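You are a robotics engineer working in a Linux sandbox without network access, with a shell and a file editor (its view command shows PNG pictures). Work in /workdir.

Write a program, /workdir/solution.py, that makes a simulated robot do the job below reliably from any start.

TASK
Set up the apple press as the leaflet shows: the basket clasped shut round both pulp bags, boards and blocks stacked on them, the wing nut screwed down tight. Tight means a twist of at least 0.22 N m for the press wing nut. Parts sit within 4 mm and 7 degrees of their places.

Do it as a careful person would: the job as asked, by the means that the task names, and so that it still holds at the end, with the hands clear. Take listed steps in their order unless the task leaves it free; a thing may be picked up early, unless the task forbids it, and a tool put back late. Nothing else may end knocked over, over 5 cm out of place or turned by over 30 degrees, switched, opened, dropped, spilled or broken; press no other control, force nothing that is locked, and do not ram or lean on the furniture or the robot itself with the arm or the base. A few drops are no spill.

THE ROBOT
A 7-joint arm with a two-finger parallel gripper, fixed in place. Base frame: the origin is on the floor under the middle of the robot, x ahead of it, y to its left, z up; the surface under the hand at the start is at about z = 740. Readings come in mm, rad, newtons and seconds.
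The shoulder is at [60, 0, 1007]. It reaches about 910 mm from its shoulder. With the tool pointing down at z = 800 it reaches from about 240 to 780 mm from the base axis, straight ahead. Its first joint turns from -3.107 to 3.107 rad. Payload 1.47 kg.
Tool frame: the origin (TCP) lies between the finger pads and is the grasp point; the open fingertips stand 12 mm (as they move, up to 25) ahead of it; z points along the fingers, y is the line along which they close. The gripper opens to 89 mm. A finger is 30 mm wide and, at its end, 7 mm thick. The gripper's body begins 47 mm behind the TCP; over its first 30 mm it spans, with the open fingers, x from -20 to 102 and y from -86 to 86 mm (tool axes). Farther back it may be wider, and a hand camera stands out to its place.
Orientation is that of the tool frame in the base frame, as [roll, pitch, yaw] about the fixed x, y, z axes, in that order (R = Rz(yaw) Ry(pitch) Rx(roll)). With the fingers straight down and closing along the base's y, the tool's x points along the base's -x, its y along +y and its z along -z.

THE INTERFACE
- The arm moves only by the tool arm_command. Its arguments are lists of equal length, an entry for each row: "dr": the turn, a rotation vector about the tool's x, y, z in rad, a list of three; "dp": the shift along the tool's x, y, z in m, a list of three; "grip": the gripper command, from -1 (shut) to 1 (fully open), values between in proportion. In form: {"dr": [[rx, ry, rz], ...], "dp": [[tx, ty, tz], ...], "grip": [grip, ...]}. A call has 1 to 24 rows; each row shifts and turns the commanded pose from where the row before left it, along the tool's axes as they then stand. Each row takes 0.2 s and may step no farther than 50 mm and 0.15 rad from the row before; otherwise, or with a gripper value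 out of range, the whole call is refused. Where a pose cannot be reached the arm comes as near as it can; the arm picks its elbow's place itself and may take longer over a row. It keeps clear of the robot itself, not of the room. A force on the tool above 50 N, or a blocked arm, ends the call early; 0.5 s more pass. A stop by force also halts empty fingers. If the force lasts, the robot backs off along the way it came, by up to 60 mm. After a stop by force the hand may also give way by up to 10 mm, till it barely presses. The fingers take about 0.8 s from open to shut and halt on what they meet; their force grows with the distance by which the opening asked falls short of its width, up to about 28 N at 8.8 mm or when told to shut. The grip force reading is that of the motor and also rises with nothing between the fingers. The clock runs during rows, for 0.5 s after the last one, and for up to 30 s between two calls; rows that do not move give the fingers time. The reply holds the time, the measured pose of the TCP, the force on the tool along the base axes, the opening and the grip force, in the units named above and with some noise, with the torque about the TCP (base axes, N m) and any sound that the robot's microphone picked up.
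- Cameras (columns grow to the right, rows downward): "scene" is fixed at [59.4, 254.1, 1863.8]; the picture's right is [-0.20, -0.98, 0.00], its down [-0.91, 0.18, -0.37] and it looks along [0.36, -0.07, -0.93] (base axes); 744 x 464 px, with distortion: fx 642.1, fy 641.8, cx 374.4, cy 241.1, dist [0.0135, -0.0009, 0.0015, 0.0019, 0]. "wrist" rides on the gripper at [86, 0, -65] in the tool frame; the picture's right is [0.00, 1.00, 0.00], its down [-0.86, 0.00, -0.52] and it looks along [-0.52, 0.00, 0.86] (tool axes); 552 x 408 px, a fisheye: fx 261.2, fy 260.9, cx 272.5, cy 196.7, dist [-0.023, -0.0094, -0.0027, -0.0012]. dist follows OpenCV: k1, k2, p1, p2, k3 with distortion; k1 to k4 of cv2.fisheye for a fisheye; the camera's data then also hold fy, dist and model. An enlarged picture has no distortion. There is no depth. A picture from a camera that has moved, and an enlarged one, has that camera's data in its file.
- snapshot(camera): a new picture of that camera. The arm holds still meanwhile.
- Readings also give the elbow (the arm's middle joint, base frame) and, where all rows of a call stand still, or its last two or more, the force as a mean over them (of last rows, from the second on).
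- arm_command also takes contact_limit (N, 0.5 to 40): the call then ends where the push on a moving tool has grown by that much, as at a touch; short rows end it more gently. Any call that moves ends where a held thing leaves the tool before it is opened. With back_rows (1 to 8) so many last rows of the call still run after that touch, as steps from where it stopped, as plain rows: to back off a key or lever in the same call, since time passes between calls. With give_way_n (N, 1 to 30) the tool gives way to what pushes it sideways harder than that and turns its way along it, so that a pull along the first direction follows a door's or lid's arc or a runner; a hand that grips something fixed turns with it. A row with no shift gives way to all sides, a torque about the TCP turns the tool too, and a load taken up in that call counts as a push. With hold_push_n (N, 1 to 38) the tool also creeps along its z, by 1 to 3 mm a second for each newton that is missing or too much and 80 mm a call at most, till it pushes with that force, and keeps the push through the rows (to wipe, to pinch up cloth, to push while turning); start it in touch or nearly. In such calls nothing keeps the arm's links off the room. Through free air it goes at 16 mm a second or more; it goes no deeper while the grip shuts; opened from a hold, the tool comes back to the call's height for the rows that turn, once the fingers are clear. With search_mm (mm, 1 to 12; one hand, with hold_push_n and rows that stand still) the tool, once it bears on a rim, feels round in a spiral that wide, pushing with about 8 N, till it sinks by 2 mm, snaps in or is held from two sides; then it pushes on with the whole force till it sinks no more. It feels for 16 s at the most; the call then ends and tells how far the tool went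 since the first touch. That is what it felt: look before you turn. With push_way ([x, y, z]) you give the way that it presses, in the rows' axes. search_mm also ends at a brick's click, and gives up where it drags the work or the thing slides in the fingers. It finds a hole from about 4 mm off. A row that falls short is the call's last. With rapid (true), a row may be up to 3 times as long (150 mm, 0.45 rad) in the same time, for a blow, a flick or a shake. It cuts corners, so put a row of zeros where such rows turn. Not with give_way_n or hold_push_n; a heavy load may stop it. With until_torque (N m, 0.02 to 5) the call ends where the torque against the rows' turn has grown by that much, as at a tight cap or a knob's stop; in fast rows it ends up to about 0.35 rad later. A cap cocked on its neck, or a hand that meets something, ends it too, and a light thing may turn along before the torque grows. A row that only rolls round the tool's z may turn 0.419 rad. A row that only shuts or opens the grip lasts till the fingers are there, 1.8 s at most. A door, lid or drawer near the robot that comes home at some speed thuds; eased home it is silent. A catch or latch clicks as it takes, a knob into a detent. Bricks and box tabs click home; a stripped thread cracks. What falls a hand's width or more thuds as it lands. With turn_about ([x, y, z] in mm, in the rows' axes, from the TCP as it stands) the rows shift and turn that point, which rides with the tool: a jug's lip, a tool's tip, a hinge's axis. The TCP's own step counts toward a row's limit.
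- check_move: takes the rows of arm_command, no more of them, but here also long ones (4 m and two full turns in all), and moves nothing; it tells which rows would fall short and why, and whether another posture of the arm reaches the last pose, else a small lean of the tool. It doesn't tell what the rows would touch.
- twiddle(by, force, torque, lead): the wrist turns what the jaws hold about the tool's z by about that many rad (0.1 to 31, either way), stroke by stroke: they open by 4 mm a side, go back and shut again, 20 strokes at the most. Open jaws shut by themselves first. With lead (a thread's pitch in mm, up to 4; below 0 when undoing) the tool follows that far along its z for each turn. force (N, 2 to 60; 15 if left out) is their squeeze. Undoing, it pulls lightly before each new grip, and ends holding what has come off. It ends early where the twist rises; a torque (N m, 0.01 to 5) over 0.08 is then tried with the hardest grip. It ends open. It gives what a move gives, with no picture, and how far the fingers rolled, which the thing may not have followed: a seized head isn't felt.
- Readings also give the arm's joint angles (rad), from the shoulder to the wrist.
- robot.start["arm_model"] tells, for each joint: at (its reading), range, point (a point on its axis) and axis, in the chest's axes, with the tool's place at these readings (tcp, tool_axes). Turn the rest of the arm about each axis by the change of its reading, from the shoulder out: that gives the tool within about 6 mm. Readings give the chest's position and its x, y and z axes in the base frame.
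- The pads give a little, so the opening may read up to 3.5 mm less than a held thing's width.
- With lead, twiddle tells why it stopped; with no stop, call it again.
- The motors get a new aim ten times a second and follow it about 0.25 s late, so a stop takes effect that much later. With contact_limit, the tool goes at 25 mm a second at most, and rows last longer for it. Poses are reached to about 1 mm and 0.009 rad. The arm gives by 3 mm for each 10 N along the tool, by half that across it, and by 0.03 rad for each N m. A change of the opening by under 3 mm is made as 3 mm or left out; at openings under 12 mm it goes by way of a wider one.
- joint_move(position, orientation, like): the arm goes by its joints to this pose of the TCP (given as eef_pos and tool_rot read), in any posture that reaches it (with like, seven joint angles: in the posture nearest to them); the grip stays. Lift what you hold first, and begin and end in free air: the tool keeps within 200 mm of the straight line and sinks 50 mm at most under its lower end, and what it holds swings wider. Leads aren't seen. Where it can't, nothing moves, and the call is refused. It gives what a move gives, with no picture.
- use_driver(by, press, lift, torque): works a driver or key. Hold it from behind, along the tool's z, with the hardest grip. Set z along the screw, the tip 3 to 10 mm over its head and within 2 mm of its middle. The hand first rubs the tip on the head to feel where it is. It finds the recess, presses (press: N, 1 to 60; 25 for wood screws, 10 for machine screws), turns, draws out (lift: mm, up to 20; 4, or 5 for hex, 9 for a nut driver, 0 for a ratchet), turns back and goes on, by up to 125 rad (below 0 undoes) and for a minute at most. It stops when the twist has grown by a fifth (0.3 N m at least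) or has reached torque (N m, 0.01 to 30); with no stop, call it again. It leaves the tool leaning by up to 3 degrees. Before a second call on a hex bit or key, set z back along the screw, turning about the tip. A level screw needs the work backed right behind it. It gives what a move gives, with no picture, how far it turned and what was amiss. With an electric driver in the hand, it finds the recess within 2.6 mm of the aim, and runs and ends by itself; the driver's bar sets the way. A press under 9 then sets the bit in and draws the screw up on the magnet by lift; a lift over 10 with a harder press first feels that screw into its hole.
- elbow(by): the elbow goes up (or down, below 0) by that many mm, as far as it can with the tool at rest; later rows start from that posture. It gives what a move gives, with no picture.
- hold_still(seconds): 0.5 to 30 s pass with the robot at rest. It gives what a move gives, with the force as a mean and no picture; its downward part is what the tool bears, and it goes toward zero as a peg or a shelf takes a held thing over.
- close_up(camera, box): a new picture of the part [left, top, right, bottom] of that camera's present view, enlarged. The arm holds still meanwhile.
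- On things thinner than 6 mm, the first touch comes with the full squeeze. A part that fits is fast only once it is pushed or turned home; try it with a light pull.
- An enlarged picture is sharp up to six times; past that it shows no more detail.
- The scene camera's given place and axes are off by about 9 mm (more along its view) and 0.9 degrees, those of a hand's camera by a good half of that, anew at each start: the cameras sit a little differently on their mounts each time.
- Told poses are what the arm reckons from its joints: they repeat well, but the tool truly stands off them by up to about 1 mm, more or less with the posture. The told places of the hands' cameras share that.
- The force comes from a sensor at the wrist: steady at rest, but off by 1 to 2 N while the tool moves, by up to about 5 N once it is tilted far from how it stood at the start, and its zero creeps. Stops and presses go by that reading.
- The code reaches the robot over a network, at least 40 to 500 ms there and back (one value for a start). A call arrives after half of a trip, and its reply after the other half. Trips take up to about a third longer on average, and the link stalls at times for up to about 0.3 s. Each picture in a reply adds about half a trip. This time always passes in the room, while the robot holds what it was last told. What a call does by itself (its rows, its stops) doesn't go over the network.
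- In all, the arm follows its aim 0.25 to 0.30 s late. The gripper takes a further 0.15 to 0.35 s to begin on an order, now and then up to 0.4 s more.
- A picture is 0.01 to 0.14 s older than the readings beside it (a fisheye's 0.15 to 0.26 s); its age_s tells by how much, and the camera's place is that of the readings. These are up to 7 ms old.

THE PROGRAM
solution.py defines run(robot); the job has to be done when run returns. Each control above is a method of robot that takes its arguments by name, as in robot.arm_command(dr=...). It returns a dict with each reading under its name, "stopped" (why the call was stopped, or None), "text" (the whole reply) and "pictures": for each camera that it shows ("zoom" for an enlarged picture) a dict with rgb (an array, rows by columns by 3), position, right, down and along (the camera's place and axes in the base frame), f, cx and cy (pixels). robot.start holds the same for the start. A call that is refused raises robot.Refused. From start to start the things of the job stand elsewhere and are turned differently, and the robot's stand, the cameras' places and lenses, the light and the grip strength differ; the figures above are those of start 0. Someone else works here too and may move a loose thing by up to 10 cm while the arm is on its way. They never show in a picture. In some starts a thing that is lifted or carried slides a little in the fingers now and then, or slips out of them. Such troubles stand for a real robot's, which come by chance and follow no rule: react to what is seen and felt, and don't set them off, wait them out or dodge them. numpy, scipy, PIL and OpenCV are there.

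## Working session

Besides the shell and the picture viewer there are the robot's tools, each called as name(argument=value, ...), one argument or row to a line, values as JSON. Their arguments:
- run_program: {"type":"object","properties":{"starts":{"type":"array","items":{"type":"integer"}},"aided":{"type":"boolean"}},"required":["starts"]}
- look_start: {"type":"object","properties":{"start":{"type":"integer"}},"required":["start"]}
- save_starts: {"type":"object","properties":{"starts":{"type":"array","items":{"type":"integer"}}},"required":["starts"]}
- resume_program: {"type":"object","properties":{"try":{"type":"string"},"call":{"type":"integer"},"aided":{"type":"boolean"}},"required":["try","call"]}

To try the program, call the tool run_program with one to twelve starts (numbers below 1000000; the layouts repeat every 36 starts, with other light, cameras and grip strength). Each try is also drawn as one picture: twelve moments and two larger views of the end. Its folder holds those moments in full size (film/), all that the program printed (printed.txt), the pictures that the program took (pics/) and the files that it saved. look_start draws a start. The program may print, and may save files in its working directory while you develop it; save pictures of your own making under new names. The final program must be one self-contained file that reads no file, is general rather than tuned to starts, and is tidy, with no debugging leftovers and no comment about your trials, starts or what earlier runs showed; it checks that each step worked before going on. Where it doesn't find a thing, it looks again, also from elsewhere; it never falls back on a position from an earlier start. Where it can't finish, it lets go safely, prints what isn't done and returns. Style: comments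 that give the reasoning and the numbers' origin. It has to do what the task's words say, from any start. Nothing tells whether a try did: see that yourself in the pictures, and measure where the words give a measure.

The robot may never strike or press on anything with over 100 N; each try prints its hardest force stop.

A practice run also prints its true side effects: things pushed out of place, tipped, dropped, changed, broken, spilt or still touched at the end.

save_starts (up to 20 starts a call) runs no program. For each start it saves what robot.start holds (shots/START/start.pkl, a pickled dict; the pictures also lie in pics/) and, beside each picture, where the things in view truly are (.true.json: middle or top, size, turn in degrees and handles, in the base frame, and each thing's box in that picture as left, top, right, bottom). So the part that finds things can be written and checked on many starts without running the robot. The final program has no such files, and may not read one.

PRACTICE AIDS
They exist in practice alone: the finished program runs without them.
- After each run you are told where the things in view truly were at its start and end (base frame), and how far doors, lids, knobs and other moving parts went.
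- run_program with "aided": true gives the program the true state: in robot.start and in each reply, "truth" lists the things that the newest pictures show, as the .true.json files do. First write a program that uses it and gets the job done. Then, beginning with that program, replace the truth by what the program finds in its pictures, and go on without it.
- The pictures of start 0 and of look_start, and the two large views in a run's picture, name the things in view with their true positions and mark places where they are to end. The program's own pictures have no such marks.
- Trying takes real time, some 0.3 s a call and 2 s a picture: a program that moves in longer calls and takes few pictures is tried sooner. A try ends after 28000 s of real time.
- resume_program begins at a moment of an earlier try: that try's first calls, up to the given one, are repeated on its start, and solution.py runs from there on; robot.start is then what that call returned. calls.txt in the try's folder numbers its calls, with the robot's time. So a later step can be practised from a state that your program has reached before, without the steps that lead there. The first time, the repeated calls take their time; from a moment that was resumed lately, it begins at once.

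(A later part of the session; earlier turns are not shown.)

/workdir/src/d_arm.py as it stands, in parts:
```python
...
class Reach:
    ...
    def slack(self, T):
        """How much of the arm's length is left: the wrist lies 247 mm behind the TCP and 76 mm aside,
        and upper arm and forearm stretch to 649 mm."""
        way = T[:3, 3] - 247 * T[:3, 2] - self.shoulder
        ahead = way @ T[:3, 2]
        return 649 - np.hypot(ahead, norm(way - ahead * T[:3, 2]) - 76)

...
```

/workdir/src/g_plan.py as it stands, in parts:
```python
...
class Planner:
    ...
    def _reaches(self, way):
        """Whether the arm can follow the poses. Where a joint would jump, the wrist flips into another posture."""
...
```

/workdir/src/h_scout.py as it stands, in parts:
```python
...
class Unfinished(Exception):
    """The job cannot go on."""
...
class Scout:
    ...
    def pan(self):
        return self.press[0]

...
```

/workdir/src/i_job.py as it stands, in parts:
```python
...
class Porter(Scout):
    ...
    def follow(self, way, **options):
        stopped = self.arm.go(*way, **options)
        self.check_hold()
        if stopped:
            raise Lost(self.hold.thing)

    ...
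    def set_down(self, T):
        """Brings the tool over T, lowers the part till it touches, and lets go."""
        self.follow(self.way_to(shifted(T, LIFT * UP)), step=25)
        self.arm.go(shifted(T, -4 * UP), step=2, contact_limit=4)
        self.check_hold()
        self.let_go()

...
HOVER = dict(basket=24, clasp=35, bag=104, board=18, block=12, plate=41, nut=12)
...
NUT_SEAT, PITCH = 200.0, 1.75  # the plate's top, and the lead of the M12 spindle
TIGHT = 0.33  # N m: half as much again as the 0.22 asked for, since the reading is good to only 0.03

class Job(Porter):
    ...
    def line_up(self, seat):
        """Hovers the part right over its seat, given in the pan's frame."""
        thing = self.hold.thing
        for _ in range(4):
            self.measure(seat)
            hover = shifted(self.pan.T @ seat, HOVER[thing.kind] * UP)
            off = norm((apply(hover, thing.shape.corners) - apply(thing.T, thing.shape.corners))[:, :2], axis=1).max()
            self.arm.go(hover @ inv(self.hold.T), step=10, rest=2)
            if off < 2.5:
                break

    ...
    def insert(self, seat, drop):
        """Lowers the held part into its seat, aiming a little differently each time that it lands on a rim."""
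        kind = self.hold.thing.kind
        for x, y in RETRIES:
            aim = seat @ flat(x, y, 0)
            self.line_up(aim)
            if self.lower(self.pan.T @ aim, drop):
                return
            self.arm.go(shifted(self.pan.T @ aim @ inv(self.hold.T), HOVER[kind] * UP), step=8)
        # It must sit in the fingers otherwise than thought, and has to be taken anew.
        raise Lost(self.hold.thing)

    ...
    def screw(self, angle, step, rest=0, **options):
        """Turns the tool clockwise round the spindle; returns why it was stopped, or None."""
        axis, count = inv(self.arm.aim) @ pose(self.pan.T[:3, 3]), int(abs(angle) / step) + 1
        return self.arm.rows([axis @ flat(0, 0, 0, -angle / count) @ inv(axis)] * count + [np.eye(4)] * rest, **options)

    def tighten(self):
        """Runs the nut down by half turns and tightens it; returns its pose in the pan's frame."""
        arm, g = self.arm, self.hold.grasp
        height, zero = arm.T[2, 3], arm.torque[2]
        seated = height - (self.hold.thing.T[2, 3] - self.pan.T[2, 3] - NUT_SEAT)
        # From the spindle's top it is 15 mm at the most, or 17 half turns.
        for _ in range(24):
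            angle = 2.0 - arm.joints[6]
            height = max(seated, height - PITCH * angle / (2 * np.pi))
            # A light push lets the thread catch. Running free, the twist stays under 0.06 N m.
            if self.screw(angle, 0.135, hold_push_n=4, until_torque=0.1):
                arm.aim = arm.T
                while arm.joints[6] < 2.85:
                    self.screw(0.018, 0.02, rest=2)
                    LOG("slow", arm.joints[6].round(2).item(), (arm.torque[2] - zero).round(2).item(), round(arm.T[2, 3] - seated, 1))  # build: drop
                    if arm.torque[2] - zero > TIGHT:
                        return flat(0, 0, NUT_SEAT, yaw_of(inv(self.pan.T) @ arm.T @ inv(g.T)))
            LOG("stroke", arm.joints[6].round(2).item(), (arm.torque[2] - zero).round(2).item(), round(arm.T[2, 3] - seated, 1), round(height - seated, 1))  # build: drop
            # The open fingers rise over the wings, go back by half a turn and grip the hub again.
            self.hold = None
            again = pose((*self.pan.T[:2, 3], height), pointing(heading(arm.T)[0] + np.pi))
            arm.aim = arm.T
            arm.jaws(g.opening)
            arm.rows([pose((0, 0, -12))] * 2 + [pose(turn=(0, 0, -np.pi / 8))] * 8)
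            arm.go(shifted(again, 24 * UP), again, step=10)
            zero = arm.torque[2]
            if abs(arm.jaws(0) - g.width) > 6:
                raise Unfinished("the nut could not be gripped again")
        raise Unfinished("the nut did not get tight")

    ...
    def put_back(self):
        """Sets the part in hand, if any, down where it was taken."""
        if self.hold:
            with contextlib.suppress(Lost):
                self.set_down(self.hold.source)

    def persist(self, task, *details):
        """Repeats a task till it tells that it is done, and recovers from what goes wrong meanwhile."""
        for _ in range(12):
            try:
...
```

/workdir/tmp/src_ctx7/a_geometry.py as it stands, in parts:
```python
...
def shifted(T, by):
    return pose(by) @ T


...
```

```bash
cd /workdir; cat src/d_arm.py src/g_plan.py
```

```text
from b_parts import *  # build: drop
from c_vision import *  # build: drop


# ---------------------------------------------------------------- the arm

FULL_GAP = 88.8


def pointing(yaw, tilt=0.0):
    """A tool orientation with the camera's side toward yaw and the fingers tilted that way from straight down."""
    return (pose(turn=(0, 0, yaw)) @ pose(turn=(np.pi, 0, 0)) @ pose(turn=(0, tilt, 0)))[:3, :3]


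def heading(T):
    """The yaw and tilt of a tool pose."""
    yaw = np.arctan2(T[0, 1], -T[1, 1])
    return yaw, np.arctan2(T[:2, 2] @ (np.cos(yaw), np.sin(yaw)), -T[2, 2])


class Reach:
    """Inverse kinematics from the robot's own description of its joints."""

    def __init__(self, start):
        model = start["arm_model"]
        chest = pose(start["chest position"], np.array(start["chest axes"]).T)
        self.at, self.range = np.array(model["at"]), np.array(model["range"])
        self.point, self.axis = apply(chest, model["point"]), np.array(model["axis"]) @ chest[:3, :3].T
        self.axis /= norm(self.axis, axis=1)[:, None]
        self.tool = chest @ pose(model["tcp"], Rotation.from_matrix(np.array(model["tool_axes"]).T).as_matrix())
        self.shoulder = self.point[0]

    def bearing(self, place):
        return np.arctan2(place[1] - self.shoulder[1], place[0] - self.shoulder[0])

    def _forward(self, joints):
        T, axes, points = np.eye(4), [], []
        turns = Rotation.from_rotvec(self.axis * (joints - self.at)[:, None]).as_matrix()
        for point, axis, turn in zip(self.point, self.axis, turns):
            axes.append(T[:3, :3] @ axis)
            points.append(apply(T, point))
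            T = T @ pose(point - turn @ point, turn)
        T = T @ self.tool
        # Places are scaled by 300 mm, the arm's link length, to weigh as much as turns.
        return T, np.r_[np.cross(axes, T[:3, 3] - np.array(points)).T / 300, np.array(axes).T]

    def slack(self, T):
        """How much of the arm's length is left: the wrist lies 247 mm behind the TCP and 76 mm aside,
        and upper arm and forearm stretch to 649 mm."""
        way = T[:3, 3] - 247 * T[:3, 2] - self.shoulder
        ahead = way @ T[:3, 2]
        return 649 - np.hypot(ahead, norm(way - ahead * T[:3, 2]) - 76)

    def joints(self, T, margin=0.12):
        """The elbow-up posture that reaches T with every joint that far inside its range, or None."""
        if self.slack(T) < 8:
            return None
        bearing = self.bearing(T[:3, 3] - 247 * T[:3, 2])
        joints = np.array([bearing, 0.2, 0, 1.7, 0, 1.4, wrap(bearing - heading(T)[0])])
        for _ in range(40):
            now, slopes = self._forward(joints)
            miss = np.r_[(T[:3, 3] - now[:3, 3]) / 300, turn_of(T @ inv(now))]
            if norm(miss) < 0.002:
                inside = (joints > self.range[:, 0] + margin) & (joints < self.range[:, 1] - margin)
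                return joints if inside.all() else None
            # Leaving the upper arm's roll at 0 keeps the elbow straight above the line to the wrist.
            slopes[:, 2] = 0
            step = slopes.T @ np.linalg.solve(slopes @ slopes.T + 1e-3 * np.eye(6), miss)
            joints += step * min(1, 0.5 / np.abs(step).max())
        return None


class Arm:
    """Moves the tool to poses in the base frame and keeps the latest readings.

    Rows count from the commanded pose, while the joints land on steps of about 1 mm and 0.009 rad.
    So the commanded pose is kept as aim; counting from the measured one would add two such errors.
    """

    def __init__(self, robot):
        self.robot, self.reach = robot, Reach(robot.start)
        self.grip = 1.0
        self._read(robot.start)
        self.aim = self.T

    def _read(self, reply):
        self.T = pose(reply["eef_pos"], Rotation.from_euler("xyz", reply["tool_rot"]).as_matrix())
        self.gap, self.joints = reply["finger_gap"], np.array(reply["joint angles"])
        self.force, self.torque = np.array(reply.get("mean force", reply["ft_force"])), np.array(reply["ft_torque"])
        # A row that falls short ends its call too, and later rows would count from the wrong pose.
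        self.stopped = reply["stopped"] or next((key for key in reply if key.startswith("out of reach")), None)
        LOG("   ", reply["time"], self.T[:3, 3], "F", self.force, "T", self.torque * 100, "gap", self.gap, "q3,7", self.joints[[2, 6]], (self.stopped or "")[:80], {k: v for k, v in reply.items() if k not in KNOWN and not k.startswith("stopped")} or "")  # build: drop
        return self.stopped

    def _arrived(self, aim):
        """Keeps aim as the commanded pose, unless the tool was stopped or has been led elsewhere."""
        off = inv(aim) @ self.T
        astray = norm(off[:3, 3]) > 2 or norm(turn_of(off)) > 0.02
        self.aim = self.T if self.stopped or astray else aim

    def rows(self, moves, **options):
        """Runs rows, each a pose relative to the one before; returns why they were stopped, or None."""
        for k in range(0, len(moves), 24):
            some = moves[k:k + 24]
            self._read(self.robot.arm_command(dr=[turn_of(move).tolist() for move in some],
                                              dp=[(move[:3, 3] / 1000).tolist() for move in some],
                                              grip=[self.grip] * len(some), **options))
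            self._arrived(functools.reduce(np.matmul, some, self.aim))
            if self.stopped:
                break
        return self.stopped

    def go(self, *goals, step=30.0, turn=0.12, rest=1, **options):
        """Goes straight through the poses, at most step mm and turn rad a row, then rests for some rows."""
        path = [self.aim]
        for goal in goals:
            here = path[-1]
            count = int(max(norm(goal[:3, 3] - here[:3, 3]) / step, norm(turn_of(inv(here) @ goal)) / turn)) + 1
            path += [between(here, goal, (k + 1) / count) for k in range(count)]
        return self.rows([inv(a) @ b for a, b in zip(path, path[1:])] + [np.eye(4)] * rest, **options)

    def move(self, by, **options):
        return self.go(shifted(self.aim, by), **options)

    def rest(self, seconds=0.5):
        self._read(self.robot.hold_still(seconds=seconds))

    def jaws(self, gap):
        """Opens to gap mm; 0 grips with full force. Returns the opening reached."""
        self.grip = float(np.clip(2 * gap / FULL_GAP - 1, -1, 1))
        self.rows([np.eye(4)] * 3)
        return self.gap

    def swing(self, T):
        """Goes by the joints to T in the elbow-up posture; returns whether it could."""
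        joints = self.reach.joints(T, 0.02)
        if joints is None:
            return False
        angles = Rotation.from_matrix(T[:3, :3]).as_euler("xyz")
        try:
            self._read(self.robot.joint_move(position=T[:3, 3].tolist(), orientation=angles.tolist(), like=joints.tolist()))
        except self.robot.Refused as refusal:  # build: plain
            LOG("refused", refusal)  # build: drop
            return False
        self._arrived(T)
        return not self.stopped
from f_find import *  # build: drop


# ---------------------------------------------------------------- grasps and ways

# T is the tool's pose in the part's frame; skew is how the part turns to the jaws as they close.
Grasp = collections.namedtuple("Grasp", "cost T width opening skew", defaults=[np.eye(4)])
Plan = collections.namedtuple("Plan", "cost grasp goal drop")

LET_GO = 6.0  # mm by which the jaws open to let go
LIFT = 30.0  # mm straight up after a grasp: a clasp stands 20 deep in its holder


def grasp(cost, tip, yaw, tilt, width, play):
    """A grasp in the part's frame, from where the middle of the fingertips is once they have closed."""
    R = pointing(yaw, tilt)
    return Grasp(cost, pose(tip - fingertip(width) * R[:, 2], R), width, min(width + 2 * play, FULL_GAP))


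def corner_grasp(cost, corner, yaw, tilt, width, play):
    """A slanting grasp from where the middle of the pads' leading corner is, which is rounded by 4 mm."""
    return grasp(cost, corner + pointing(yaw, tilt) @ (-11 * np.sign(tilt), 0, 4), yaw, tilt, width, play)


def pad_below(x, z, tilt, top):
    """The x of a 1 mm grid of pad points that lie under top, for a fingertip at x, z tilted toward +x."""
    across, up = np.meshgrid(np.arange(-14.5, 15), np.arange(1.5, 38))
    low = z + across * np.sin(tilt) + up * np.cos(tilt) < top
    return (x + across * np.cos(tilt) - up * np.sin(tilt))[low]


@functools.cache
def grasps(kind):
    """The ways to hold a part. They tilt only within the fingers' plane, and cost more the less pad bears."""
    top, found = HEIGHT[kind], []
    tilts = rad([0, 8, -8, 15, -15, 22, -22, 30, -30, 38, -38, 45, -45, 52, -52, 60, -60])
    for side, tilt in itertools.product((1, -1), tilts):
        yaw, lowest, toward = (1 - side) * np.pi / 2, 15 * abs(np.sin(tilt)), side * np.sign(tilt)
        if kind == "basket":
            # The inner pad bears with its two ends, which have to lie evenly about a gap between staves.
            touch = side * pad_below(0, top - 20, tilt, top)
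            for off in rad([0, 20.4, -20.4, 40.8, -40.8]):
                tip = apply(flat(0, 0, 0, off), (-(touch.min() + touch.max()) / 2, 58, top - 20))
                found.append(grasp(2 * off ** 2, tip, yaw + off, tilt, 10, 8))
        elif kind in ("bag", "board"):
            # The inner finger has to pass beside the spindle, so the grip is off the middle.
            r, depths, enough = (52, (14, 19), 380) if kind == "bag" else (53.2, (6, 8, 10), 210)
            for x, depth in itertools.product((-34, -29, -25, -21, 0, 21, 25, 29, 34), depths):
                touch = pad_below(x, top - depth, side * tilt, top)
                near = np.abs(touch).min()
                width = np.sqrt(r ** 2 - near ** 2) - 8
                weak = (near / 14) ** 2 + 6 * max(0, 1 - (np.abs(touch) < 48).sum() / enough)
                found.append(grasp(weak, (x, 8 + width / 2, top - depth), yaw, tilt, width, 7))
        elif kind == "block":
            for x, height in itertools.product((-30, -26, 0, 26, 30), (8, 11, 13)):
                found.append(grasp((x / 40) ** 2 + height / 12, (x, 0, max(height, lowest + 2)), yaw, tilt, 24, 7))
        elif kind == "clasp":
            # Best by its edges, so that the camera sees both prongs. A corner grasp also takes it where it lies.
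            if abs(tilt) < rad(25):
                found += [grasp((1 - depth / 10) * 3, (0, 0, top - depth), yaw, tilt, 20, 7) for depth in (10, 9, 7)]
                found.append(grasp(2.5, (0, 0, top - 9 + lowest), yaw + np.pi / 2, tilt, 5, 7))
            else:
                found.append(corner_grasp(3, (-2.5 * toward, 0, 38), yaw, tilt, 20, 7))
        elif kind == "plate" and abs(tilt) < rad(35) and side > 0:
            found += [grasp(4 * tilt ** 2, (0, 0, 6.5 + lowest), rad(a), tilt, 27.6, 7) for a in range(0, 360, 30)]
        elif kind == "nut" and abs(tilt) < rad(35):
            found.append(grasp(4 * tilt ** 2, (0, 0, max(7, lowest + 2)), yaw, tilt, 31, 7))
    return found


@functools.cache
def fetching_grasps(kind):
    """More ways to hold a part, good enough to fetch it from the end of the arm's reach or to roll it upright."""
    found = list(grasps(kind))
    middling = [g for g in found if kind in ("bag", "board", "block") and abs(apply(g.T, fingertip(g.width) * UP)[0]) < 1]
    for g, yaw, roll in itertools.product(middling, rad([0, 15, -15, 30, -30]), rad([0, 8, -8])):
        skew = nudged(np.eye(4), apply(g.T, fingertip(g.width) * UP), np.zeros(3), (roll, 0, yaw))
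        opening = min(g.opening + 60 * abs(yaw) + 30 * abs(roll), FULL_GAP)
        if (yaw or roll) and clearance(hand(round(opening)), skew @ g.T, [(SHAPE[kind], np.eye(4))], 4) > 3.5:
            found.append(Grasp(g.cost + 6 * yaw ** 2 + 60 * roll ** 2, g.T, g.width, opening, skew))
    if kind == "block":
        # By its ends and aslant, so that a quarter turn in the fingers' plane rolls it over.
        for yaw, tilt in itertools.product(rad([90, -90]), rad([35, -35, 45, -45, 55, -55, 125, -125, 135, -135, 145, -145])):
            found.append(grasp(4, SHAPE[kind].middle - 3 * pointing(yaw, tilt)[:, 2], yaw, tilt, 84, 7))
    return found


def presses(x):
    """Ways to set the lower corner of the shut fingertips on a bag's top, at x and well clear of the spindle."""
    return [grasp(0, (x, 32, HEIGHT["bag"] + 4) + pointing(yaw, tilt) @ (11 * np.sign(tilt), 0, 4), yaw, tilt, 0, 0)
            for yaw in rad(np.arange(0, 360, 30)) for tilt in rad([24, -24, 32, -32, 40, -40, 48])]


def fits(gap, T, obstacles):
    """Whether the hand at T keeps 2 mm clear, which is about what arm and camera err by together."""
    return clearance(hand(round(gap)), T, obstacles, 2) >= 2


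def drop_for(g, goal, fixed, most):
    """How far above its goal a part has to be let go for the opening hand to fit, or None."""
    def clear(drop):
        return all(fits(gap, shifted(goal @ g.T, drop * UP), fixed) for gap in (g.width, g.width + LET_GO))

    if clear(0):
        return 0.0
    if not clear(most):
        return None
    low, high = 0.0, most
    while high - low > 1:
        low, high = (low, (low + high) / 2) if clear((low + high) / 2) else ((low + high) / 2, high)
    return high


class Planner:
    """Finds grasps and ways among obstacles, given as (shape, pose) pairs, that the arm can follow."""

    def __init__(self, reach, table, obstacles):
        self.reach, self.table, self.obstacles = reach, table, obstacles
        # A map of heights in 5 mm cells, with everything grown sideways by two cells.
        top = np.full((520, 520), table, np.float32)
        for shape, T in obstacles:
            points = apply(T, shape.skin)
            np.maximum.at(top, self._cells(points), points[:, 2])
        self.top = cv2.dilate(top, cv2.getStructuringElement(cv2.MORPH_ELLIPSE, (5, 5)))

    @staticmethod
    def _cells(points):
        cells = (points[..., :2] / 5 + 260).astype(int).clip(0, 519)
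        return cells[..., 0], cells[..., 1]

    def headroom(self, T, body):
        """How far the points of body, in the frame T, are above whatever lies under them."""
        points = apply(T, body)
        return (points[:, 2] - self.top[self._cells(points)]).min()

    def _rise(self, T, body, margin, height):
        """How far T has to rise for body to be margin over all obstacles and height over the table."""
        return max(margin - self.headroom(T, body), self.table + height - apply(T, body)[:, 2].min())

    def _room(self, T, body):
        """The true gap between the points of body and the obstacles, up to 8 mm."""
        return min((shape.distance(apply(inv(U) @ T, body), 8) for shape, U in self.obstacles), default=8)

    def _reaches(self, way):
        """Whether the arm can follow the poses. Where a joint would jump, the wrist flips into another posture."""
        last = None
        for T in way if all(self.reach.slack(T) > 8 for T in way) else [None]:
            joints = None if T is None else self.reach.joints(T, 0.02)
            if joints is None or last is not None and np.abs(joints - last).max() > 0.6:
                return False
            last = joints
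        return True

    def within_reach(self, T, lift=lambda T: 0):
        """T, raised by lift(T) and drawn in toward the shoulder as far as the arm needs; or None."""
        bearing = self.reach.bearing(T[:3, 3])
        for inward in range(0, 300, 10):
            U = shifted(T, -inward * np.array([np.cos(bearing), np.sin(bearing), 0]))
            U = shifted(U, lift(U) * UP)
            if self.reach.slack(U) > 12 and self.reach.joints(U, 0.05) is not None:
                return U
        return None

    def perch(self, T, gap, height):
        """A pose in reach near T with the hand at least that high over the table and clear of all; or None."""
        body = hand(round(gap)).skin
        return self.within_reach(T, lambda U: max(0, self._rise(U, body, 25, height)))

    def _strain(self, T, gap, leeway):
        """A cost for holding the tool at T, or None if that or the pose leeway from it is out of reach."""
        if T[2, 2] > -0.47 or abs(T[2, 1]) > 0.45 or apply(T, hand(round(gap)).corners)[:, 2].min() < self.table - 1:
            return None
        joints = self.reach.joints(T)
        if joints is None or self.reach.joints(shifted(T, leeway)) is None:
            return None
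        # A hand that leans back from its camera sees the work from above, which is better. It also
        # costs to stretch the arm, to straighten the wrist and to turn it near its end.
        tilt = heading(T)[1]
        return (tilt ** 2 * (1 if tilt > 0 else 3) + max(0, 40 - self.reach.slack(T)) / 15
                + max(0, 0.3 - abs(joints[5])) * 6 + max(0, abs(joints[6]) - 2.4) * 2)

    def plan(self, thing, choice, goals, leeway, fixed, most_drop):
        """The best Plan to take a thing by a grasp of the choice and lower it to one of the goals, or None.

        It must also be able to hover leeway off the goal, among the fixed obstacles there.
        """
        best, options = None, []
        for g in choice:
            take = thing.T @ g.skew @ g.T
            strain = self._strain(take, g.width, LIFT * UP)
            if strain is not None:
                options.append((g.cost + strain, g, take))
        for cost, g, take in sorted(options, key=lambda option: option[0]):
            if best and cost >= best.cost:
                break
            room = min(clearance(hand(round(gap)), shifted(take, up * UP), self.obstacles, 12)
                       for gap, up in ((g.width, 0), (g.opening, 0), (g.opening, 20), (g.opening, 45)))
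            for goal in goals if room > 2.5 else ():
                strain = self._strain(goal @ g.T, g.width, leeway)
                if strain is None or best and cost + 12 / room + strain >= best.cost + 1:
                    continue
                drop = drop_for(g, goal, fixed, most_drop)
                if drop is not None and all(fits(g.width, shifted(goal @ g.T, share * leeway), fixed) for share in (0.5, 1)):
                    total = cost + 12 / room - 1 + strain + 0.08 * drop
                    if best is None or total < best.cost:
                        best = Plan(total, g, goal, drop)
        return best

    def route(self, start, end, body, margin, height):
        """Poses about 20 mm apart from start to end, as low and short as can be, or None.

        The points of body keep margin over all obstacles and height over the table, except on leaving
        and arriving. Low ways keep a fall short if a part slips out.
        """
        for first in itertools.islice(self._exits(start, body, margin, height), 3):
            for last in itertools.islice(self._exits(end, body, margin, height), 3):
                way = self._arch(first, last, body, margin, height)
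                if way:
                    return [first, *way, last, end]
        return None

    def _exits(self, T, body, margin, height):
        """High enough poses that a free, straight line joins to T: right above it or, where a stand
        overhangs or the arm is at full stretch, more and more aslant."""
        room = self._room(T, body) - 0.5
        for aside in [(0, 0), *(spot for r in (40, 80, 130, 190, 260) for spot in arc(r, n=12)[1:])]:
            U = shifted(T, (*aside, 0))
            U = shifted(U, max(0, self._rise(U, body, margin, height)) * UP)
            line = [between(T, U, share) for share in np.linspace(1, 0, int(norm(U - T) / 8) + 1, endpoint=False)]
            if self._reaches(line[::4]) and all(self._room(V, body) >= min(room, 7 if any(aside) else 1) for V in line):
                yield U

    def _arch(self, start, end, body, margin, height):
        """The best of some ways with one bend between two poses that are high enough, or None."""
        joints = [self.reach.joints(T, 0.02) for T in (start, end)]
        # The wrist cannot turn round and round, so its angles at both ends tell which way to turn.
        change = joints[1] - joints[0]
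        spin = change[0] - change[6] + wrap(heading(end)[0] - heading(start)[0] - change[0] + change[6])
        unspun = flat(0, 0, 0, -spin) @ end
        first, last = start[:2, 3], end[:2, 3]
        bends = [(first + last) / 2]
        if norm(last - first) > 100:
            bends += [*arc(90, n=6, at=first)[1:], *arc(130, n=10, at=last)[1:], *arc(220, n=10, at=last)[1:]]
        ways = []
        for bend in bends:
            legs = norm(bend - first), norm(last - bend)
            count = int(max(sum(legs) / 20, abs(spin) / 0.12, norm(turn_of(inv(start) @ unspun)) / 0.12)) + 1
            way = []
            for share in np.linspace(0, 1, count + 1):
                T = flat(0, 0, 0, share * spin) @ between(start, unspun, share)
                T[:2, 3] = [np.interp(share * sum(legs), np.cumsum([0, *legs]), xs) for xs in zip(first, bend, last)]
                way.append(shifted(T, self._rise(T, body, margin, height) * UP))
            # Rising a step early and sinking a step late clears what lies between two poses.
            heights = np.array([T[2, 3] for T in way])
            heights = np.pad(heights, 1, "edge")[np.arange(count + 1)[:, None] + (0, 1, 2)].max(1)
            heights[[0, -1]] = np.maximum(heights[[0, -1]], (start[2, 3], end[2, 3]))
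            for T, z in zip(way, heights):
                T[2, 3] = z
            length = sum(legs) + np.abs(np.diff([start[2, 3], *heights, end[2, 3]])).sum() / 2
            ways.append((length * (heights.mean() - min(start[2, 3], end[2, 3]) + 120), way))
        return next((way for _, way in sorted(ways, key=lambda entry: entry[0]) if self._reaches(way)), None)
```

```bash
cd /workdir; cat src/h_scout.py; cat dev/build.py; cat dev/wrapper.py
```

```text
from g_plan import *  # build: drop


# ---------------------------------------------------------------- knowing where things are

COUNTS = dict(basket=2, bag=2, holder=1, clasp=2, board=2, nut=1, plate=1, block=4)
ALOFT = 280.0  # a height over the table that clears the spindle (215 mm) and the stands (264 mm)


def rolled(kind, T, turn):
    """The pose of a part that has rolled over from T, by a turn in its own frame, and rests as low as before."""
    shape = SHAPE[kind]
    U = T @ nudged(np.eye(4), shape.middle, np.zeros(3), turn)
    return shifted(U, (apply(T, shape.corners)[:, 2].min() - apply(U, shape.corners)[:, 2].min()) * UP)


class Unfinished(Exception):
    """The job cannot go on."""


class Blocked(Unfinished):
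    """The arm has no way to where it should go; with another grasp it may have."""


class Lost(Exception):
    """A thing is not where it was thought to be."""

    def __init__(self, thing):
        self.thing = thing


class Scout:
    """Keeps track of the stands, the loose parts, and the press with the parts that already sit in it."""

    def __init__(self, robot):
        self.arm = Arm(robot)
        self.eyes, self.reach = Eyes(robot, self.arm), self.arm.reach
        self.table, self.home, self.ground, self.field = TABLE, None, None, None
        self.stands, self.loose, self.press = [], [], []
        # How each kind of part may rest on the table; a clasp cannot stand without its holder.
        self.rests = {kind: [np.eye(4)] for kind in COUNTS} | dict(clasp=[rolled("clasp", np.eye(4), (0, np.pi / 2, 0))])

    @property
    def pan(self):
        return self.press[0]

    def others(self, but=None):
        return [other for other in self.stands + self.loose + self.press if other is not but]

    def planner(self, but=None):
        return Planner(self.reach, self.table, [other.bulk for other in self.others(but)])

    def solids(self, but=None):
        """All things as (shape, pose) pairs, with the pan as the hollow thing that it is."""
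        return [(other.shape, other.T) if other is self.pan else other.bulk for other in self.others(but)]

    def travel(self, T, height=ALOFT):
        """Brings the empty hand to T, at least that high over the table on the way."""
        way = self.planner().route(self.arm.aim, T, hand(round(self.arm.gap)).skin, 25, height)
        if way is None or self.arm.go(*way, step=45, turn=0.14, rest=2):
            raise Blocked("the hand found no free way")

    def outlook(self, bearing, r, tilt):
        """A pose 360 mm over the table, well above the stands, with the camera on the far side."""
        return pose((*self.reach.shoulder[:2] + r * np.array([np.cos(bearing), np.sin(bearing)]), TABLE + 360),
                    pointing(bearing, tilt))

    def sweep(self, bearings):
        """Fisheye views by turns of the near and the far part of the table."""
        views = []
        for bearing, (r, tilt) in zip(rad(bearings), itertools.cycle([(350, 0.55), (510, 0.8)])):
            self.travel(self.outlook(bearing, r, tilt))
            views.append(self.eyes.look())
        return views

    def circle(self, place, sides):
        """Brings the camera to face a place from each of the sides that is in reach, pausing at each."""
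        planner = self.planner()
        for side in sides:
            poses = [self.eyes.facing(place, self.reach.bearing(place) + side, tilt, 360) for tilt in (0, 0.15, 0.3, 0.45)]
            T = planner.perch(next((T for T in poses if self.reach.slack(T) > 20), poses[-1]), self.arm.gap, ALOFT)
            if T is not None:
                self.travel(T)
                yield

    def lookout(self, thing, yaw, tilt):
        """A pose 300 mm from a loose part, with that heading unless a stand or the press would hide it from there."""
        planner, options = self.planner(), []
        for turned, tilted in itertools.product((yaw, self.reach.bearing(thing.middle)), (tilt, 0.3, 0.55, 0.8)):
            T = planner.perch(self.eyes.facing(thing.middle, turned, tilted, 300), self.arm.gap, 235)
            if T is not None:
                hidden = sum(other.hides((T @ self.eyes.mount)[:3, 3], thing) for other in self.stands + self.press)
                options.append((round(hidden, 1), T))
        if not options:
            raise Unfinished(f"no view of the {thing.kind} is in reach")
        return min(options, key=lambda option: option[0])[1]

    def chart(self, views):
        """A Chart of the views; the first one also finds the table's outline."""
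        if self.ground is None:
            spots = np.array([view.T[:2, 3] for view in views])
            chart = Chart(views, self.table, spots.min(0) - 430, spots.max(0) + 430)
            self.ground = chart.low, chart.high, chart.table_top()
        low, high, top = self.ground
        chart = Chart(views, self.table, low, high)
        chart.region = top.copy()
        return chart

    def move_press(self, T):
        change = T @ inv(self.pan.T)
        for part in self.press:
            part.T = change @ part.T

    def feel_spindle(self):
        """Corrects the pan's height by a light touch on the spindle's top; returns whether it was there."""
        above = apply(self.pan.T, (SPINDLE_TOP + fingertip(0) + 15) * UP)
        self.arm.jaws(0)
        self.travel(pose(above, pointing(self.reach.bearing(above))), SPINDLE_TOP + 10)
        touched = self.arm.move(-25 * UP, step=1.5, contact_limit=3)
        if touched:
            self.move_press(shifted(self.pan.T, (self.arm.T[2, 3] - above[2] + 15) * UP))
        self.arm.move(60 * UP)
        self.arm.jaws(FULL_GAP)
        return touched

    def measure_pan(self):
        """Views the pan from four sides, which the first time also calibrates the camera; returns whether it matched."""
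        shape = self.pan.shape
        views = [self.eyes.zoom(apply(self.pan.T, shape.corners))
                 for _ in self.circle(apply(self.pan.T, 70 * UP), (-2.3, -0.8, 0.8, 2.3))]
        if self.home is None:
            T, fit = self.eyes.calibrate_on_pan(views, self.pan.T, fine=False)
            self.move_press(T)
            if len(views) < 3 or fit.support < 0.35 or not self.feel_spindle():
                return False
            T = self.eyes.calibrate_on_pan(views, self.pan.T, fine=False)[0]
            T, fit = self.eyes.calibrate_on_pan(views, turn_of_keys(views, T), fine=True)
        else:
            inside = [part.bulk for part in self.press[1:]]
            T = settle(views, shape, self.pan.T, inside, twist=0.1)[0]
            T, fit = settle(views, shape, T if inside else turn_of_keys(views, T), inside, slide=1, twist=1)
        self.move_press(T)
        # If it has been moved between two of the views, only some of them match.
        return all(settle([view], shape, T, [part.bulk for part in self.press[1:]], 1, 0.1)[1].support > 0.3 for view in views)

    def learn_pan(self, views):
        """Finds and measures the pan, and sweeps the table anew where that fails; returns the last wide views."""
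        for _ in range(3):
            pans = pick_out(self.chart(views), [("pan", 1, [np.eye(4)])], self.stands)
            if pans:
                self.press = self.press or pans
                self.move_press(shifted(self.pan.T, (pans[0].T - self.pan.T)[:3, 3] * (1, 1, 0)))
                if self.measure_pan():
                    self.home, self.table = self.pan.T, self.pan.T[2, 3]
                    return [self.eyes.frame(view) for view in views]
            views = self.sweep(np.linspace(86, -34, 8))
        raise Unfinished("the pan was not found")

    def gather(self, views):
        """Adds the missing parts that the views show."""
        chart = self.chart(views)
        chart.leave_out(self.pan, self.stands)
        known = collections.Counter(thing.kind for thing in self.others())
        known["clasp"] += 2 * (not known["holder"])
        wanted = [(kind, count - known[kind], self.rests[kind]) for kind, count in COUNTS.items() if count > known[kind]]
        found = pick_out(chart, wanted, self.others())
        self.loose += found
        for holder in (thing for thing in found if thing.kind == "holder"):
            self.loose += [Thing("clasp", holder.T @ flat(x, 0, 4), holder) for x in (-25, 25)]

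    def survey(self):
        self.eyes.calibrate_on_fingers()
        # The arm starts with its elbow aside and its camera toward itself; all plans assume the elbow up.
        if not any(self.arm.swing(self.outlook(bearing, r, 0.3)) for r in (470, 540, 400) for bearing in (0, 0.4, -0.4)):
            raise Unfinished("the arm could not raise its elbow")
        views = self.sweep(np.linspace(-42, 94, 9))
        self.eyes.bare = table_colour(views)
        views = self.learn_pan([self.eyes.frame(view) for view in views])
        self.stands = find_stands(self.chart(views), views[1::2])
        self.gather(views)
        self.field = np.array([thing.middle[:2] for thing in self.loose + self.press], np.float32)

    def forget(self, thing):
        self.loose = [other for other in self.loose if thing not in (other, other.holder)]

    def search(self, place):
        """Looks round a place from three sides, and brings what is known of the things there up to date."""
        self.arm.jaws(FULL_GAP)
        views = [self.eyes.look() for _ in self.circle(place, (-1.2, 0, 1.2))]
        if self.pan_gone(views):
            views = self.learn_pan(views)
        for thing in [thing for thing in self.loose if not thing.holder and norm(thing.middle - place) < 170]:
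            if rate(thing, views, self.others(thing), slide=2, twist=2) < 0.8:
                self.forget(thing)
        self.gather(views)

    def sight(self, thing, view, slide):
        """Measures a loose part, or the holder that it stands in."""
        seen = thing.holder or thing
        before, screens = seen.T, [other.bulk for other in self.others(seen)]
        starts = [before] + [rolled("block", before, (np.pi / 2, 0, 0))] * (len(self.rests[seen.kind]) > 1)
        seen.T, fit = max((settle([view], seen.shape, T, screens, slide, slide, widely=True) for T in starts),
                          key=lambda entry: entry[1].support)
        LOG("sight", seen.kind, seen.middle, seen.middle - apply(before, seen.shape.middle), f"{contrast(seen, [view], self.others(seen)):.2f} {fit.support:.2f}"); TRUE(self, seen, view)  # build: drop
        for rider in self.loose:
            if rider.holder is seen:
                rider.T = seen.T @ inv(before) @ rider.T
        # Colours shift in the hand's own shade, so well matching edges are proof enough.
        unseen = fit.support < 0.45 and contrast(seen, [view], self.others(seen)) + 0.7 * fit.support < 0.85
        if unseen or lean_of(inv(before) @ seen.T) > 1:
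            raise Lost(seen)

    def free_spots(self, thing):
        """Places on the table in easy reach, the roomy ones near a thing first."""
        low, _, top = self.ground
        inland = cv2.distanceTransform(np.pad(top, 1).astype(np.uint8), cv2.DIST_L2, 5)[1:-1, 1:-1] * CELL > 70
        spots = np.argwhere(inland[::10, ::10]) * 10 * CELL + low
        spots = spots[np.abs(norm(spots - self.reach.shoulder[:2], axis=1) - 480) < 140]
        taken = np.concatenate([apply(other.T, other.bulk[0].skin)[:, :2] for other in self.others(thing)])
        room = KDTree(taken).query(spots)[0] - norm((thing.shape.corners - thing.shape.middle)[:, :2], axis=1).max()
        # A wall can look like more table, so it is safest to stay where the parts lay at first.
        beyond = np.array([max(0, -cv2.pointPolygonTest(cv2.convexHull(self.field), spot, True)) for spot in spots.tolist()])
        order = np.argsort(norm(spots - thing.middle[:2], axis=1) - 6 * np.minimum(room, 60) + 10 * beyond)
        return spots[order[room[order] > 15]]

    def fit_press(self, views, screens, kinds):
        """Fits the pan and the parts in it as one body; returns the pan's pose and the Fit.

        Its height and turn were measured from four sides and only a little is left to them, while the
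        arm's own error shifts it by a millimetre or so from one posture to the next.
        """
        start = shifted(self.home, (self.pan.T - self.home)[:3, 3] * (1, 1, 0))

        def moved(x):
            return shifted(start, x[:3]) @ flat(0, 0, 0, x[3])

        terms = [term(view, part.shape, lambda x, U=inv(self.pan.T) @ part.T: moved(x) @ U,
                      screens + [(other.shape, other.T) for other in self.press if other is not part])
                 for view in views for part in self.press if part.kind in kinds]
        fit = Fit(terms, [1.5, 1.5, 0.5, 0.002], 5)
        LOG("  press", moved(fit.x)[:3, 3], fit.x * (1, 1, 1, 57), f"{fit.support:.2f} n{fit.count:.0f}")  # build: drop
        return moved(fit.x), fit

    def pan_gone(self, views):
        """Whether the views show enough of the pan's place to tell that it is not there."""
        fit = self.fit_press(views, [other.bulk for other in self.loose + self.stands], ["pan"])[1]
        return fit.count > 150 and fit.support < 0.25

    def find_press(self, views, thing, kinds):
        """Moves the press to where pictures show it, which also show a part that is being put in."""
        T, fit = self.fit_press(views, [(thing.shape, thing.T)], kinds)
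        if fit.support < 0.2:
            raise Lost(self.pan)
        self.move_press(T)
"""python dev/build.py OUT : concatenates src/ into one file without the practice-only lines"""
import glob,re,sys,ast
HEAD='''"""Sets up an apple press as its leaflet shows.

The hand camera is calibrated on the fingers and on the press pan, and a sweep of the table finds the
parts by colour and by matching edge models. Then, in the leaflet's order, each part is looked at,
gripped, measured in the hand together with its seat, lowered by touch and inspected: basket halves,
clasps, pulp bags, boards, two layers of blocks, thrust plate and wing nut, which is tightened by its
measured twist. A part that slips out or has been moved is searched for and taken again.

Lengths are in mm and angles in rad, unless said otherwise.
"""
'''
out=[]
for f in sorted(glob.glob('/workdir/src/?_*.py')):
    lines=[]
    for l in open(f).read().split('\n'):
        if l.endswith('# build: plain'): l=re.sub(r' as \w+:.*',':',l)
        elif l.endswith('# build: drop'):
            m=re.match(r'(.*\S); (TRUE|HOOK)\(.*',l)
            if m and not m.group(1).lstrip().startswith('LOG'): l=m.group(1)
            else: continue
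        elif re.match(r'\s*(TRUE|HOOK|LOG)\(',l): raise SystemExit('unmarked: '+l)
        lines.append(l)
    out.append('\n'.join(lines).strip('\n'))
text=HEAD+'\n'+'\n\n\n'.join(out)+'\n'
assert not re.search(r'\b(LOG|TRUE|HOOK|KEEP|STATE|build:)',text),re.findall(r'.*\b(?:LOG|TRUE|HOOK|KEEP|STATE|build:).*',text)
ast.parse(text); open(sys.argv[1],'w').write(text); print(text.count('\n'),'lines, longest',max(map(len,text.split('\n'))))
import sys,traceback,os; sys.path[:0]=['/workdir/src','/workdir/dev']
import i_job, probe
def run(robot):
    try:
        r=open('/workdir/dev/resume.txt').read().split()
        if r:
            job=probe.restore(probe.Spy(robot),r[0],int(r[1])); i_job.Job.survey=lambda s:None; i_job.Job.__init__=lambda s,robot:s.__dict__.update(job.__dict__)
        i_job.run(probe.Spy(robot))
    except Exception as e: i_job.LOG(traceback.format_exc()); print('FAILED',repr(e))
```

```bash
cd /workdir; cp -r src tmp/src_ctx8; python - <<'EOF'
import re
p='src/g_plan.py'; s=open(p).read()
old=s[s.index('    def _reaches(self, way):'):s.index('    def within_reach')]
new='''    def _reaches(self, way):
        """Whether the arm can follow the poses. Where a joint has to rush, the wrist may flip into another posture."""
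        if any(self.reach.slack(T) <= 8 for T in way):
            return False
        last = None
        for T in way:
            joints = self.reach.joints(T, 0.02)
            if joints is None or last is not None and np.abs(joints - last).max() > 0.4:
                return False
            last = joints
        return True

'''
s=s.replace(old,new); open(p,'w').write(s)

p='src/i_job.py'; s=open(p).read()
s=s.replace('''            self.arm.go(hover @ inv(self.hold.T), step=10, rest=2)
''','''            self.follow([hover @ inv(self.hold.T)], step=10, rest=2)
''')
s=s.replace('''            self.arm.go(shifted(self.pan.T @ aim @ inv(self.hold.T), HOVER[kind] * UP), step=8)
''','''            self.follow([shifted(self.pan.T @ aim @ inv(self.hold.T), HOVER[kind] * UP)], step=8)
''')
s=s.replace('''        """Sets the part in hand, if any, down where it was taken."""
        if self.hold:
            with contextlib.suppress(Lost):
                self.set_down(self.hold.source)
''','''        """Sets the part in hand, if any, down where it was taken."""
        for _ in range(3):
            if self.hold:
                with contextlib.suppress(Lost):
                    self.set_down(self.hold.source)
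        if self.hold:
            raise Unfinished(f"the {self.hold.thing.kind} could not be put back")
''')
s=s.replace('''                arm.aim = arm.T
                while arm.joints[6] < 2.85:
                    self.screw(0.018, 0.02, rest=2)
''','''                arm.aim, twists = arm.T, [0]
                while arm.joints[6] < 2.85:
                    self.screw(0.018, 0.02, rest=2)
                    twists.append(arm.torque[2] - zero)
''')
s=s.replace('''                    if arm.torque[2] - zero > TIGHT:
''','''                    if min(twists[-2:]) > TIGHT:
''')
s=s.replace('''TIGHT = 0.33  # N m: half as much again as the 0.22 asked for, since the reading is good to only 0.03''','''TIGHT = 0.3  # N m, to be read twice in a row: 0.22 is asked for, and a reading is good to only 0.03''')
open(p,'w').write(s)
EOF
cat dev/t30.py; grep -h "^slow" runs/033*/*/log.txt 2>/dev/null | head -5; ls runs | tail -12
```

```text
from dv import *
import i_job,probe
from i_job import *
quiet(); np.set_printoptions(precision=2)
job=probe.restore(None,'033_start13',185); print(job.reach.range.T)
t=[t for t in job.loose if t.kind=='bag'][0]; seat=job.steps[2][1][0]
p=job.plan(t,seat); pl=job.planner(t); g=p.grasp; print(p.cost,np.degrees(heading(t.T@g.T)),np.degrees(heading(p.goal@g.T)))
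body=Hold(t,g,None).body; a=shifted(t.T@g.T,30*UP); b=shifted(p.goal@g.T,(40,0,112))
t0=time.time(); w=pl.route(a,b,body,14,25); print('new',w is not None,time.time()-t0)
if w:
    for T in w[::3]: print(T[:3,3].round(),np.degrees(heading(T)).round(),job.reach.joints(T,.02))
Planner._reaches=lambda self,way:all(self.reach.slack(T) > 8 for T in way) and all(self.reach.joints(T, 0.02) is not None for T in way)
print('old')
for T in pl.route(a,b,body,14,25)[::2]: print(T[:3,3].round(),np.degrees(heading(T)).round(),job.reach.joints(T,.02))
032_start1
032_start5
032_start6
032_start7
033_start10
033_start11
033_start12
033_start13
033_start14
033_start16
033_start17
033_start5
```

```bash
cd /workdir/dev; OMP_NUM_THREADS=1 python t30.py 2>&1 | head -40; cd ..; for r in runs/033_start{10,11,12,5}; do grep -h "^slow" $r/log.txt | tr '\n' ';' | cut -c1-900; echo; echo; done
```

```text
[[-3.05 -2.02 -3.05 -0.05 -3.05 -1.66 -3.05]
 [ 3.05  2.06  3.05  3.16  3.05  3.11  3.05]]
5.06258158952445 [92.16 45.  ] [-87.16  45.  ]
new True 2.3855228424072266
[661. 503. 860.] [92. 45.] [ 0.55  1.04  0.    0.97  0.9   0.91 -1.55]
[668. 464. 855.] [79. 45.] [ 0.55  0.88  0.    1.28  1.01  0.67 -1.56]
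[680. 406. 937.] [60. 45.] [ 0.54  0.6   0.    1.55  0.94  0.44 -1.26]
[691. 349. 986.] [41. 45.] [ 0.52  0.45  0.    1.72  0.61  0.24 -0.74]
[ 702.  291. 1020.] [22. 45.] [ 0.42  0.35  0.    1.81 -0.14  0.21  0.17]
[ 714.  233. 1039.] [ 3. 45.] [ 0.36  0.3   0.    1.76 -0.63  0.39  0.82]
[ 725.  175. 1041.] [-17.  45.] [ 0.34  0.32  0.    1.68 -0.8   0.62  1.18]
[ 736.  118. 1041.] [-36.  45.] [ 0.33  0.4   0.    1.53 -0.84  0.89  1.4 ]
[ 710.   91. 1112.] [-55.  45.] [ 0.38  0.44  0.    1.25 -0.79  1.32  1.5 ]
[ 651.   91. 1110.] [-74.  45.] [ 0.45  0.47  0.    1.18 -0.77  1.64  1.75]
[612.  91. 986.] [-87.  45.] [ 0.46  0.5   0.    1.44 -0.71  1.58  2.11]
old
[661. 503. 860.] [92. 45.] [ 0.55  1.04  0.    0.97  0.9   0.91 -1.55]
[653. 489. 853.] [86. 45.] [ 0.57  0.92  0.    1.2   0.98  0.75 -1.58]
[637. 462. 853.] [72. 45.] [ 0.62  0.75  0.    1.5   1.15  0.49 -1.59]
[621. 435. 853.] [59. 45.] [ 0.67  0.65  0.    1.68  1.34  0.25 -1.59]
[615. 405. 853.] [46. 45.] [ 0.72  0.61  0.    1.75  1.56  0.05 -1.61]
[615. 374. 853.] [32. 45.] [ 0.63  0.56  0.    2.05  0.18 -0.25 -0.13]
[615. 342. 854.] [19. 45.] [ 0.48  0.51  0.    1.87 -1.74  0.1   1.85]
[614. 311. 854.] [ 6. 45.] [ 0.5   0.45  0.    1.96 -1.6   0.28  1.89]
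[614. 279. 854.] [-7. 45.] [ 0.53  0.42  0.    1.99 -1.45  0.45  1.94]
[613. 248. 853.] [-21.  45.] [ 0.55  0.42  0.    1.99 -1.31  0.62  1.99]
[613. 217. 853.] [-34.  45.] [ 0.56  0.44  0.    1.96 -1.17  0.78  2.05]
[613. 185. 853.] [-47.  45.] [ 0.55  0.47  0.    1.89 -1.05  0.93  2.1 ]
[612. 154. 901.] [-61.  45.] [ 0.54  0.44  0.    1.79 -0.89  1.14  2.08]
[612. 122. 979.] [-74.  45.] [ 0.51  0.42  0.    1.59 -0.77  1.41  2.04]
[612.  91. 986.] [-87.  45.] [ 0.46  0.5   0.    1.44 -0.71  1.58  2.11]
[612.  91. 986.] [-87.  45.] [ 0.46  0.5   0.    1.44 -0.71  1.58  2.11]
slow -0.98 0.14 -0.7;slow -0.96 0.13 -0.7;slow -0.95 0.18 -0.8;slow -0.93 0.21 -0.8;slow -0.92 0.24 -0.8;slow -0.9 0.21 -0.8;slow -0.88 0.2 -0.8;slow -0.87 0.25 -0.8;slow -0.85 0.31 -0.8;slow -0.84 0.19 -0.8;slow -0.82 0.27 -0.8;slow -0.81 0.3 -0.8;slow -0.79 0.21 -0.8;slow -0.78 0.21 -0.8;slow -0.76 0.29 -0.8;slow -0.74 0.24 -0.8;slow -0.73 0.3 -0.8;slow -0.72 0.31 -0.8;slow -0.7 0.3 -0.9;slow -0.68 0.25 -0.9;slow -0.67 0.32 -0.9;slow -0.65 0.25 -0.9;slow -0.63 0.3 -0.9;slow -0.62 0.23 -0.9;slow -0.61 0.26 -0.9;slow -0.59 0.2 -0.9;slow -0.57 0.24 -0.9;slow -0.56 0.19 -0.9;slow -0.54 0.22 -0.9;slow -0.52 0.23 -0.8;slow -0.51 0.19 -0.8;slow -0.49 0.13 -0.8;slow -0.48 0.18 -0.8;slow -0.46 0.16 -0.8;slow -0.44 0.13 -0.8;slow -0.42 0.15 -0.8;slow -0.41 0.13 -0.8;slow -0.39 0.12 -0.8;slow -0.38 0.08 -0.8;slow -0.36 0.13 -0.8;slow -0.34 0.07 -0.8;slow -0.33 0.06 -0.8;slow -0.31 0.09 -0.8;slow 


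slow 1.5 0.09 -1.3;slow 1.51 0.08 -1.3;slow 1.53 0.15 -1.3;slow 1.55 0.15 -1.3;slow 1.57 0.17 -1.3;slow 1.58 0.13 -1.3;slow 1.6 0.17 -1.4;slow 1.62 0.15 -1.4;slow 1.63 0.21 -1.4;slow 1.66 0.21 -1.4;slow 1.67 0.16 -1.4;slow 1.69 0.18 -1.5;slow 1.71 0.26 -1.5;slow 1.72 0.22 -1.5;slow 1.74 0.24 -1.5;slow 1.75 0.25 -1.5;slow 1.77 0.16 -1.5;slow 1.79 0.3 -1.5;slow 1.8 0.25 -1.5;slow 1.82 0.23 -1.6;slow 1.84 0.27 -1.6;slow 1.86 0.25 -1.6;slow 1.87 0.32 -1.6;slow 1.89 0.31 -1.6;slow 1.91 0.42 -1.8;


slow 2.01 0.1 1.6;slow 2.03 0.04 1.6;slow 2.04 -0.04 1.6;slow 2.06 -0.02 1.6;slow 2.08 -0.01 1.6;slow 2.1 0.01 1.6;slow 2.12 -0.02 1.6;slow 2.13 0.1 1.5;slow 2.15 0.15 1.5;slow 2.17 0.16 1.5;slow 2.19 0.2 1.5;slow 2.2 0.15 1.5;slow 2.22 0.1 1.5;slow 2.24 0.15 1.5;slow 2.26 0.21 1.5;slow 2.27 0.21 1.5;slow 2.29 0.29 1.5;slow 2.31 0.3 1.5;slow 2.32 0.25 1.5;slow 2.34 0.22 1.5;slow 2.36 0.25 1.5;slow 2.38 0.29 1.5;slow 2.4 0.27 1.5;slow 2.41 0.43 1.5;


slow 1.29 0.08 -2.6;slow 1.31 0.14 -2.6;slow 1.32 0.09 -2.6;slow 1.34 0.15 -2.7;slow 1.36 0.16 -2.7;slow 1.38 0.17 -2.7;slow 1.4 0.2 -2.7;slow 1.41 0.21 -2.8;slow 1.43 0.23 -2.8;slow 1.44 0.24 -2.8;slow 1.46 0.25 -2.8;slow 1.48 0.26 -2.8;slow 1.5 0.26 -2.8;slow 1.52 0.28 -2.8;slow 1.53 0.34 -2.8;
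```

```bash
cd /workdir; grep -h "^slow\|^stroke" runs/033_start10/log.txt | awk '{printf "%s %s %s %s; ", substr($1,1,2),$2,$3,$4}' | cut -c1-4000; echo; ls runs/033_start10; tail -5 runs/033_start10/printed.txt; for r in runs/03[0-3]_start*; do echo $r $(grep -c "^slow" $r/log.txt) $(grep "^slow" $r/log.txt | tail -8 | awk '{printf "%s ",$3}'); done
```

```text
st 1.54 0.05 8.1; st 1.56 0.03 7.3; st 1.57 0.02 4.5; st 1.57 0.04 3.3; st 1.58 0.02 4.7; st 1.58 0.03 4.2; st 1.59 0.04 2.5; st 1.58 0.04 2.2; st 1.59 0.03 -1.6; st 1.58 0.05 -1.9; st 1.59 0.03 -1.3; st 1.59 0.13 -1.6; sl -0.98 0.14 -0.7; sl -0.96 0.13 -0.7; sl -0.95 0.18 -0.8; sl -0.93 0.21 -0.8; sl -0.92 0.24 -0.8; sl -0.9 0.21 -0.8; sl -0.88 0.2 -0.8; sl -0.87 0.25 -0.8; sl -0.85 0.31 -0.8; sl -0.84 0.19 -0.8; sl -0.82 0.27 -0.8; sl -0.81 0.3 -0.8; sl -0.79 0.21 -0.8; sl -0.78 0.21 -0.8; sl -0.76 0.29 -0.8; sl -0.74 0.24 -0.8; sl -0.73 0.3 -0.8; sl -0.72 0.31 -0.8; sl -0.7 0.3 -0.9; sl -0.68 0.25 -0.9; sl -0.67 0.32 -0.9; sl -0.65 0.25 -0.9; sl -0.63 0.3 -0.9; sl -0.62 0.23 -0.9; sl -0.61 0.26 -0.9; sl -0.59 0.2 -0.9; sl -0.57 0.24 -0.9; sl -0.56 0.19 -0.9; sl -0.54 0.22 -0.9; sl -0.52 0.23 -0.8; sl -0.51 0.19 -0.8; sl -0.49 0.13 -0.8; sl -0.48 0.18 -0.8; sl -0.46 0.16 -0.8; sl -0.44 0.13 -0.8; sl -0.42 0.15 -0.8; sl -0.41 0.13 -0.8; sl -0.39 0.12 -0.8; sl -0.38 0.08 -0.8; sl -0.36 0.13 -0.8; sl -0.34 0.07 -0.8; sl -0.33 0.06 -0.8; sl -0.31 0.09 -0.8; sl -0.3 0.03 -0.8; sl -0.28 0.0 -0.8; sl -0.27 0.04 -0.8; sl -0.25 -0.06 -0.8; sl -0.23 0.15 -0.7; sl -0.22 0.22 -0.7; sl -0.21 0.34 -0.7; 

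calls.txt
ck110.pkl
ck134.pkl
ck160.pkl
ck207.pkl
ck233.pkl
ck264.pkl
ck287.pkl
ck310.pkl
ck334.pkl
ck358.pkl
ck371.pkl
ck390.pkl
ck40.pkl
ck414.pkl
ck63.pkl
ck86.pkl
film
film.png
fits.pks
log.txt
pics
pics.pks
printed.txt
solution.py
FINAL half(0,1,0,0d) clasp(0,0,0,1d) bag(-3,0,0,-1d) board(-1,2,0,0d) half(0,2,0,0d) clasp(0,0,0,-3d) bag(1,1,0,0d) board(-1,2,0,1d) block(1,0,0,0d) block(0,0,0,-1d) block(2,0,0,-2d) block(-1,2,0,-2d) plate(1,-1,0,0d) nut(0,0,0,0d)
runs/030_start18 17 0.19 0.23 0.27 0.26 0.3 0.3 0.32 0.34
runs/030_start8 17 0.22 0.16 0.17 0.24 0.27 0.26 0.26 0.34
runs/031_start1 0
runs/031_start3 22 0.15 0.17 0.26 0.15 0.27 0.26 0.28 0.35
runs/031_start4 24 0.31 0.09 0.11 0.3 0.26 0.12 0.23 0.34
runs/031_start5 0
runs/032_start1 15 0.22 0.21 0.21 0.23 0.32 0.25 0.32 0.37
runs/032_start5 0
runs/032_start6 17 0.15 0.2 0.21 0.21 0.2 0.25 0.28 0.35
runs/032_start7 12 0.18 0.17 0.25 0.29 0.27 0.29 0.31 0.41
runs/033_start10 50 0.09 0.03 0.0 0.04 -0.06 0.15 0.22 0.34
runs/033_start11 25 0.3 0.25 0.23 0.27 0.25 0.32 0.31 0.42
runs/033_start12 24 0.29 0.3 0.25 0.22 0.25 0.29 0.27 0.43
runs/033_start13 0
runs/033_start14 30 0.2 0.22 0.23 0.24 0.25 0.32 0.27 0.36
runs/033_start16 18 0.21 0.24 0.25 0.26 0.32 0.29 0.32 0.38
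runs/033_start17 15 0.13 0.12 0.14 0.12 0.17 0.21 0.21 0.34
runs/033_start5 15 0.21 0.23 0.24 0.25 0.26 0.26 0.28 0.34
```

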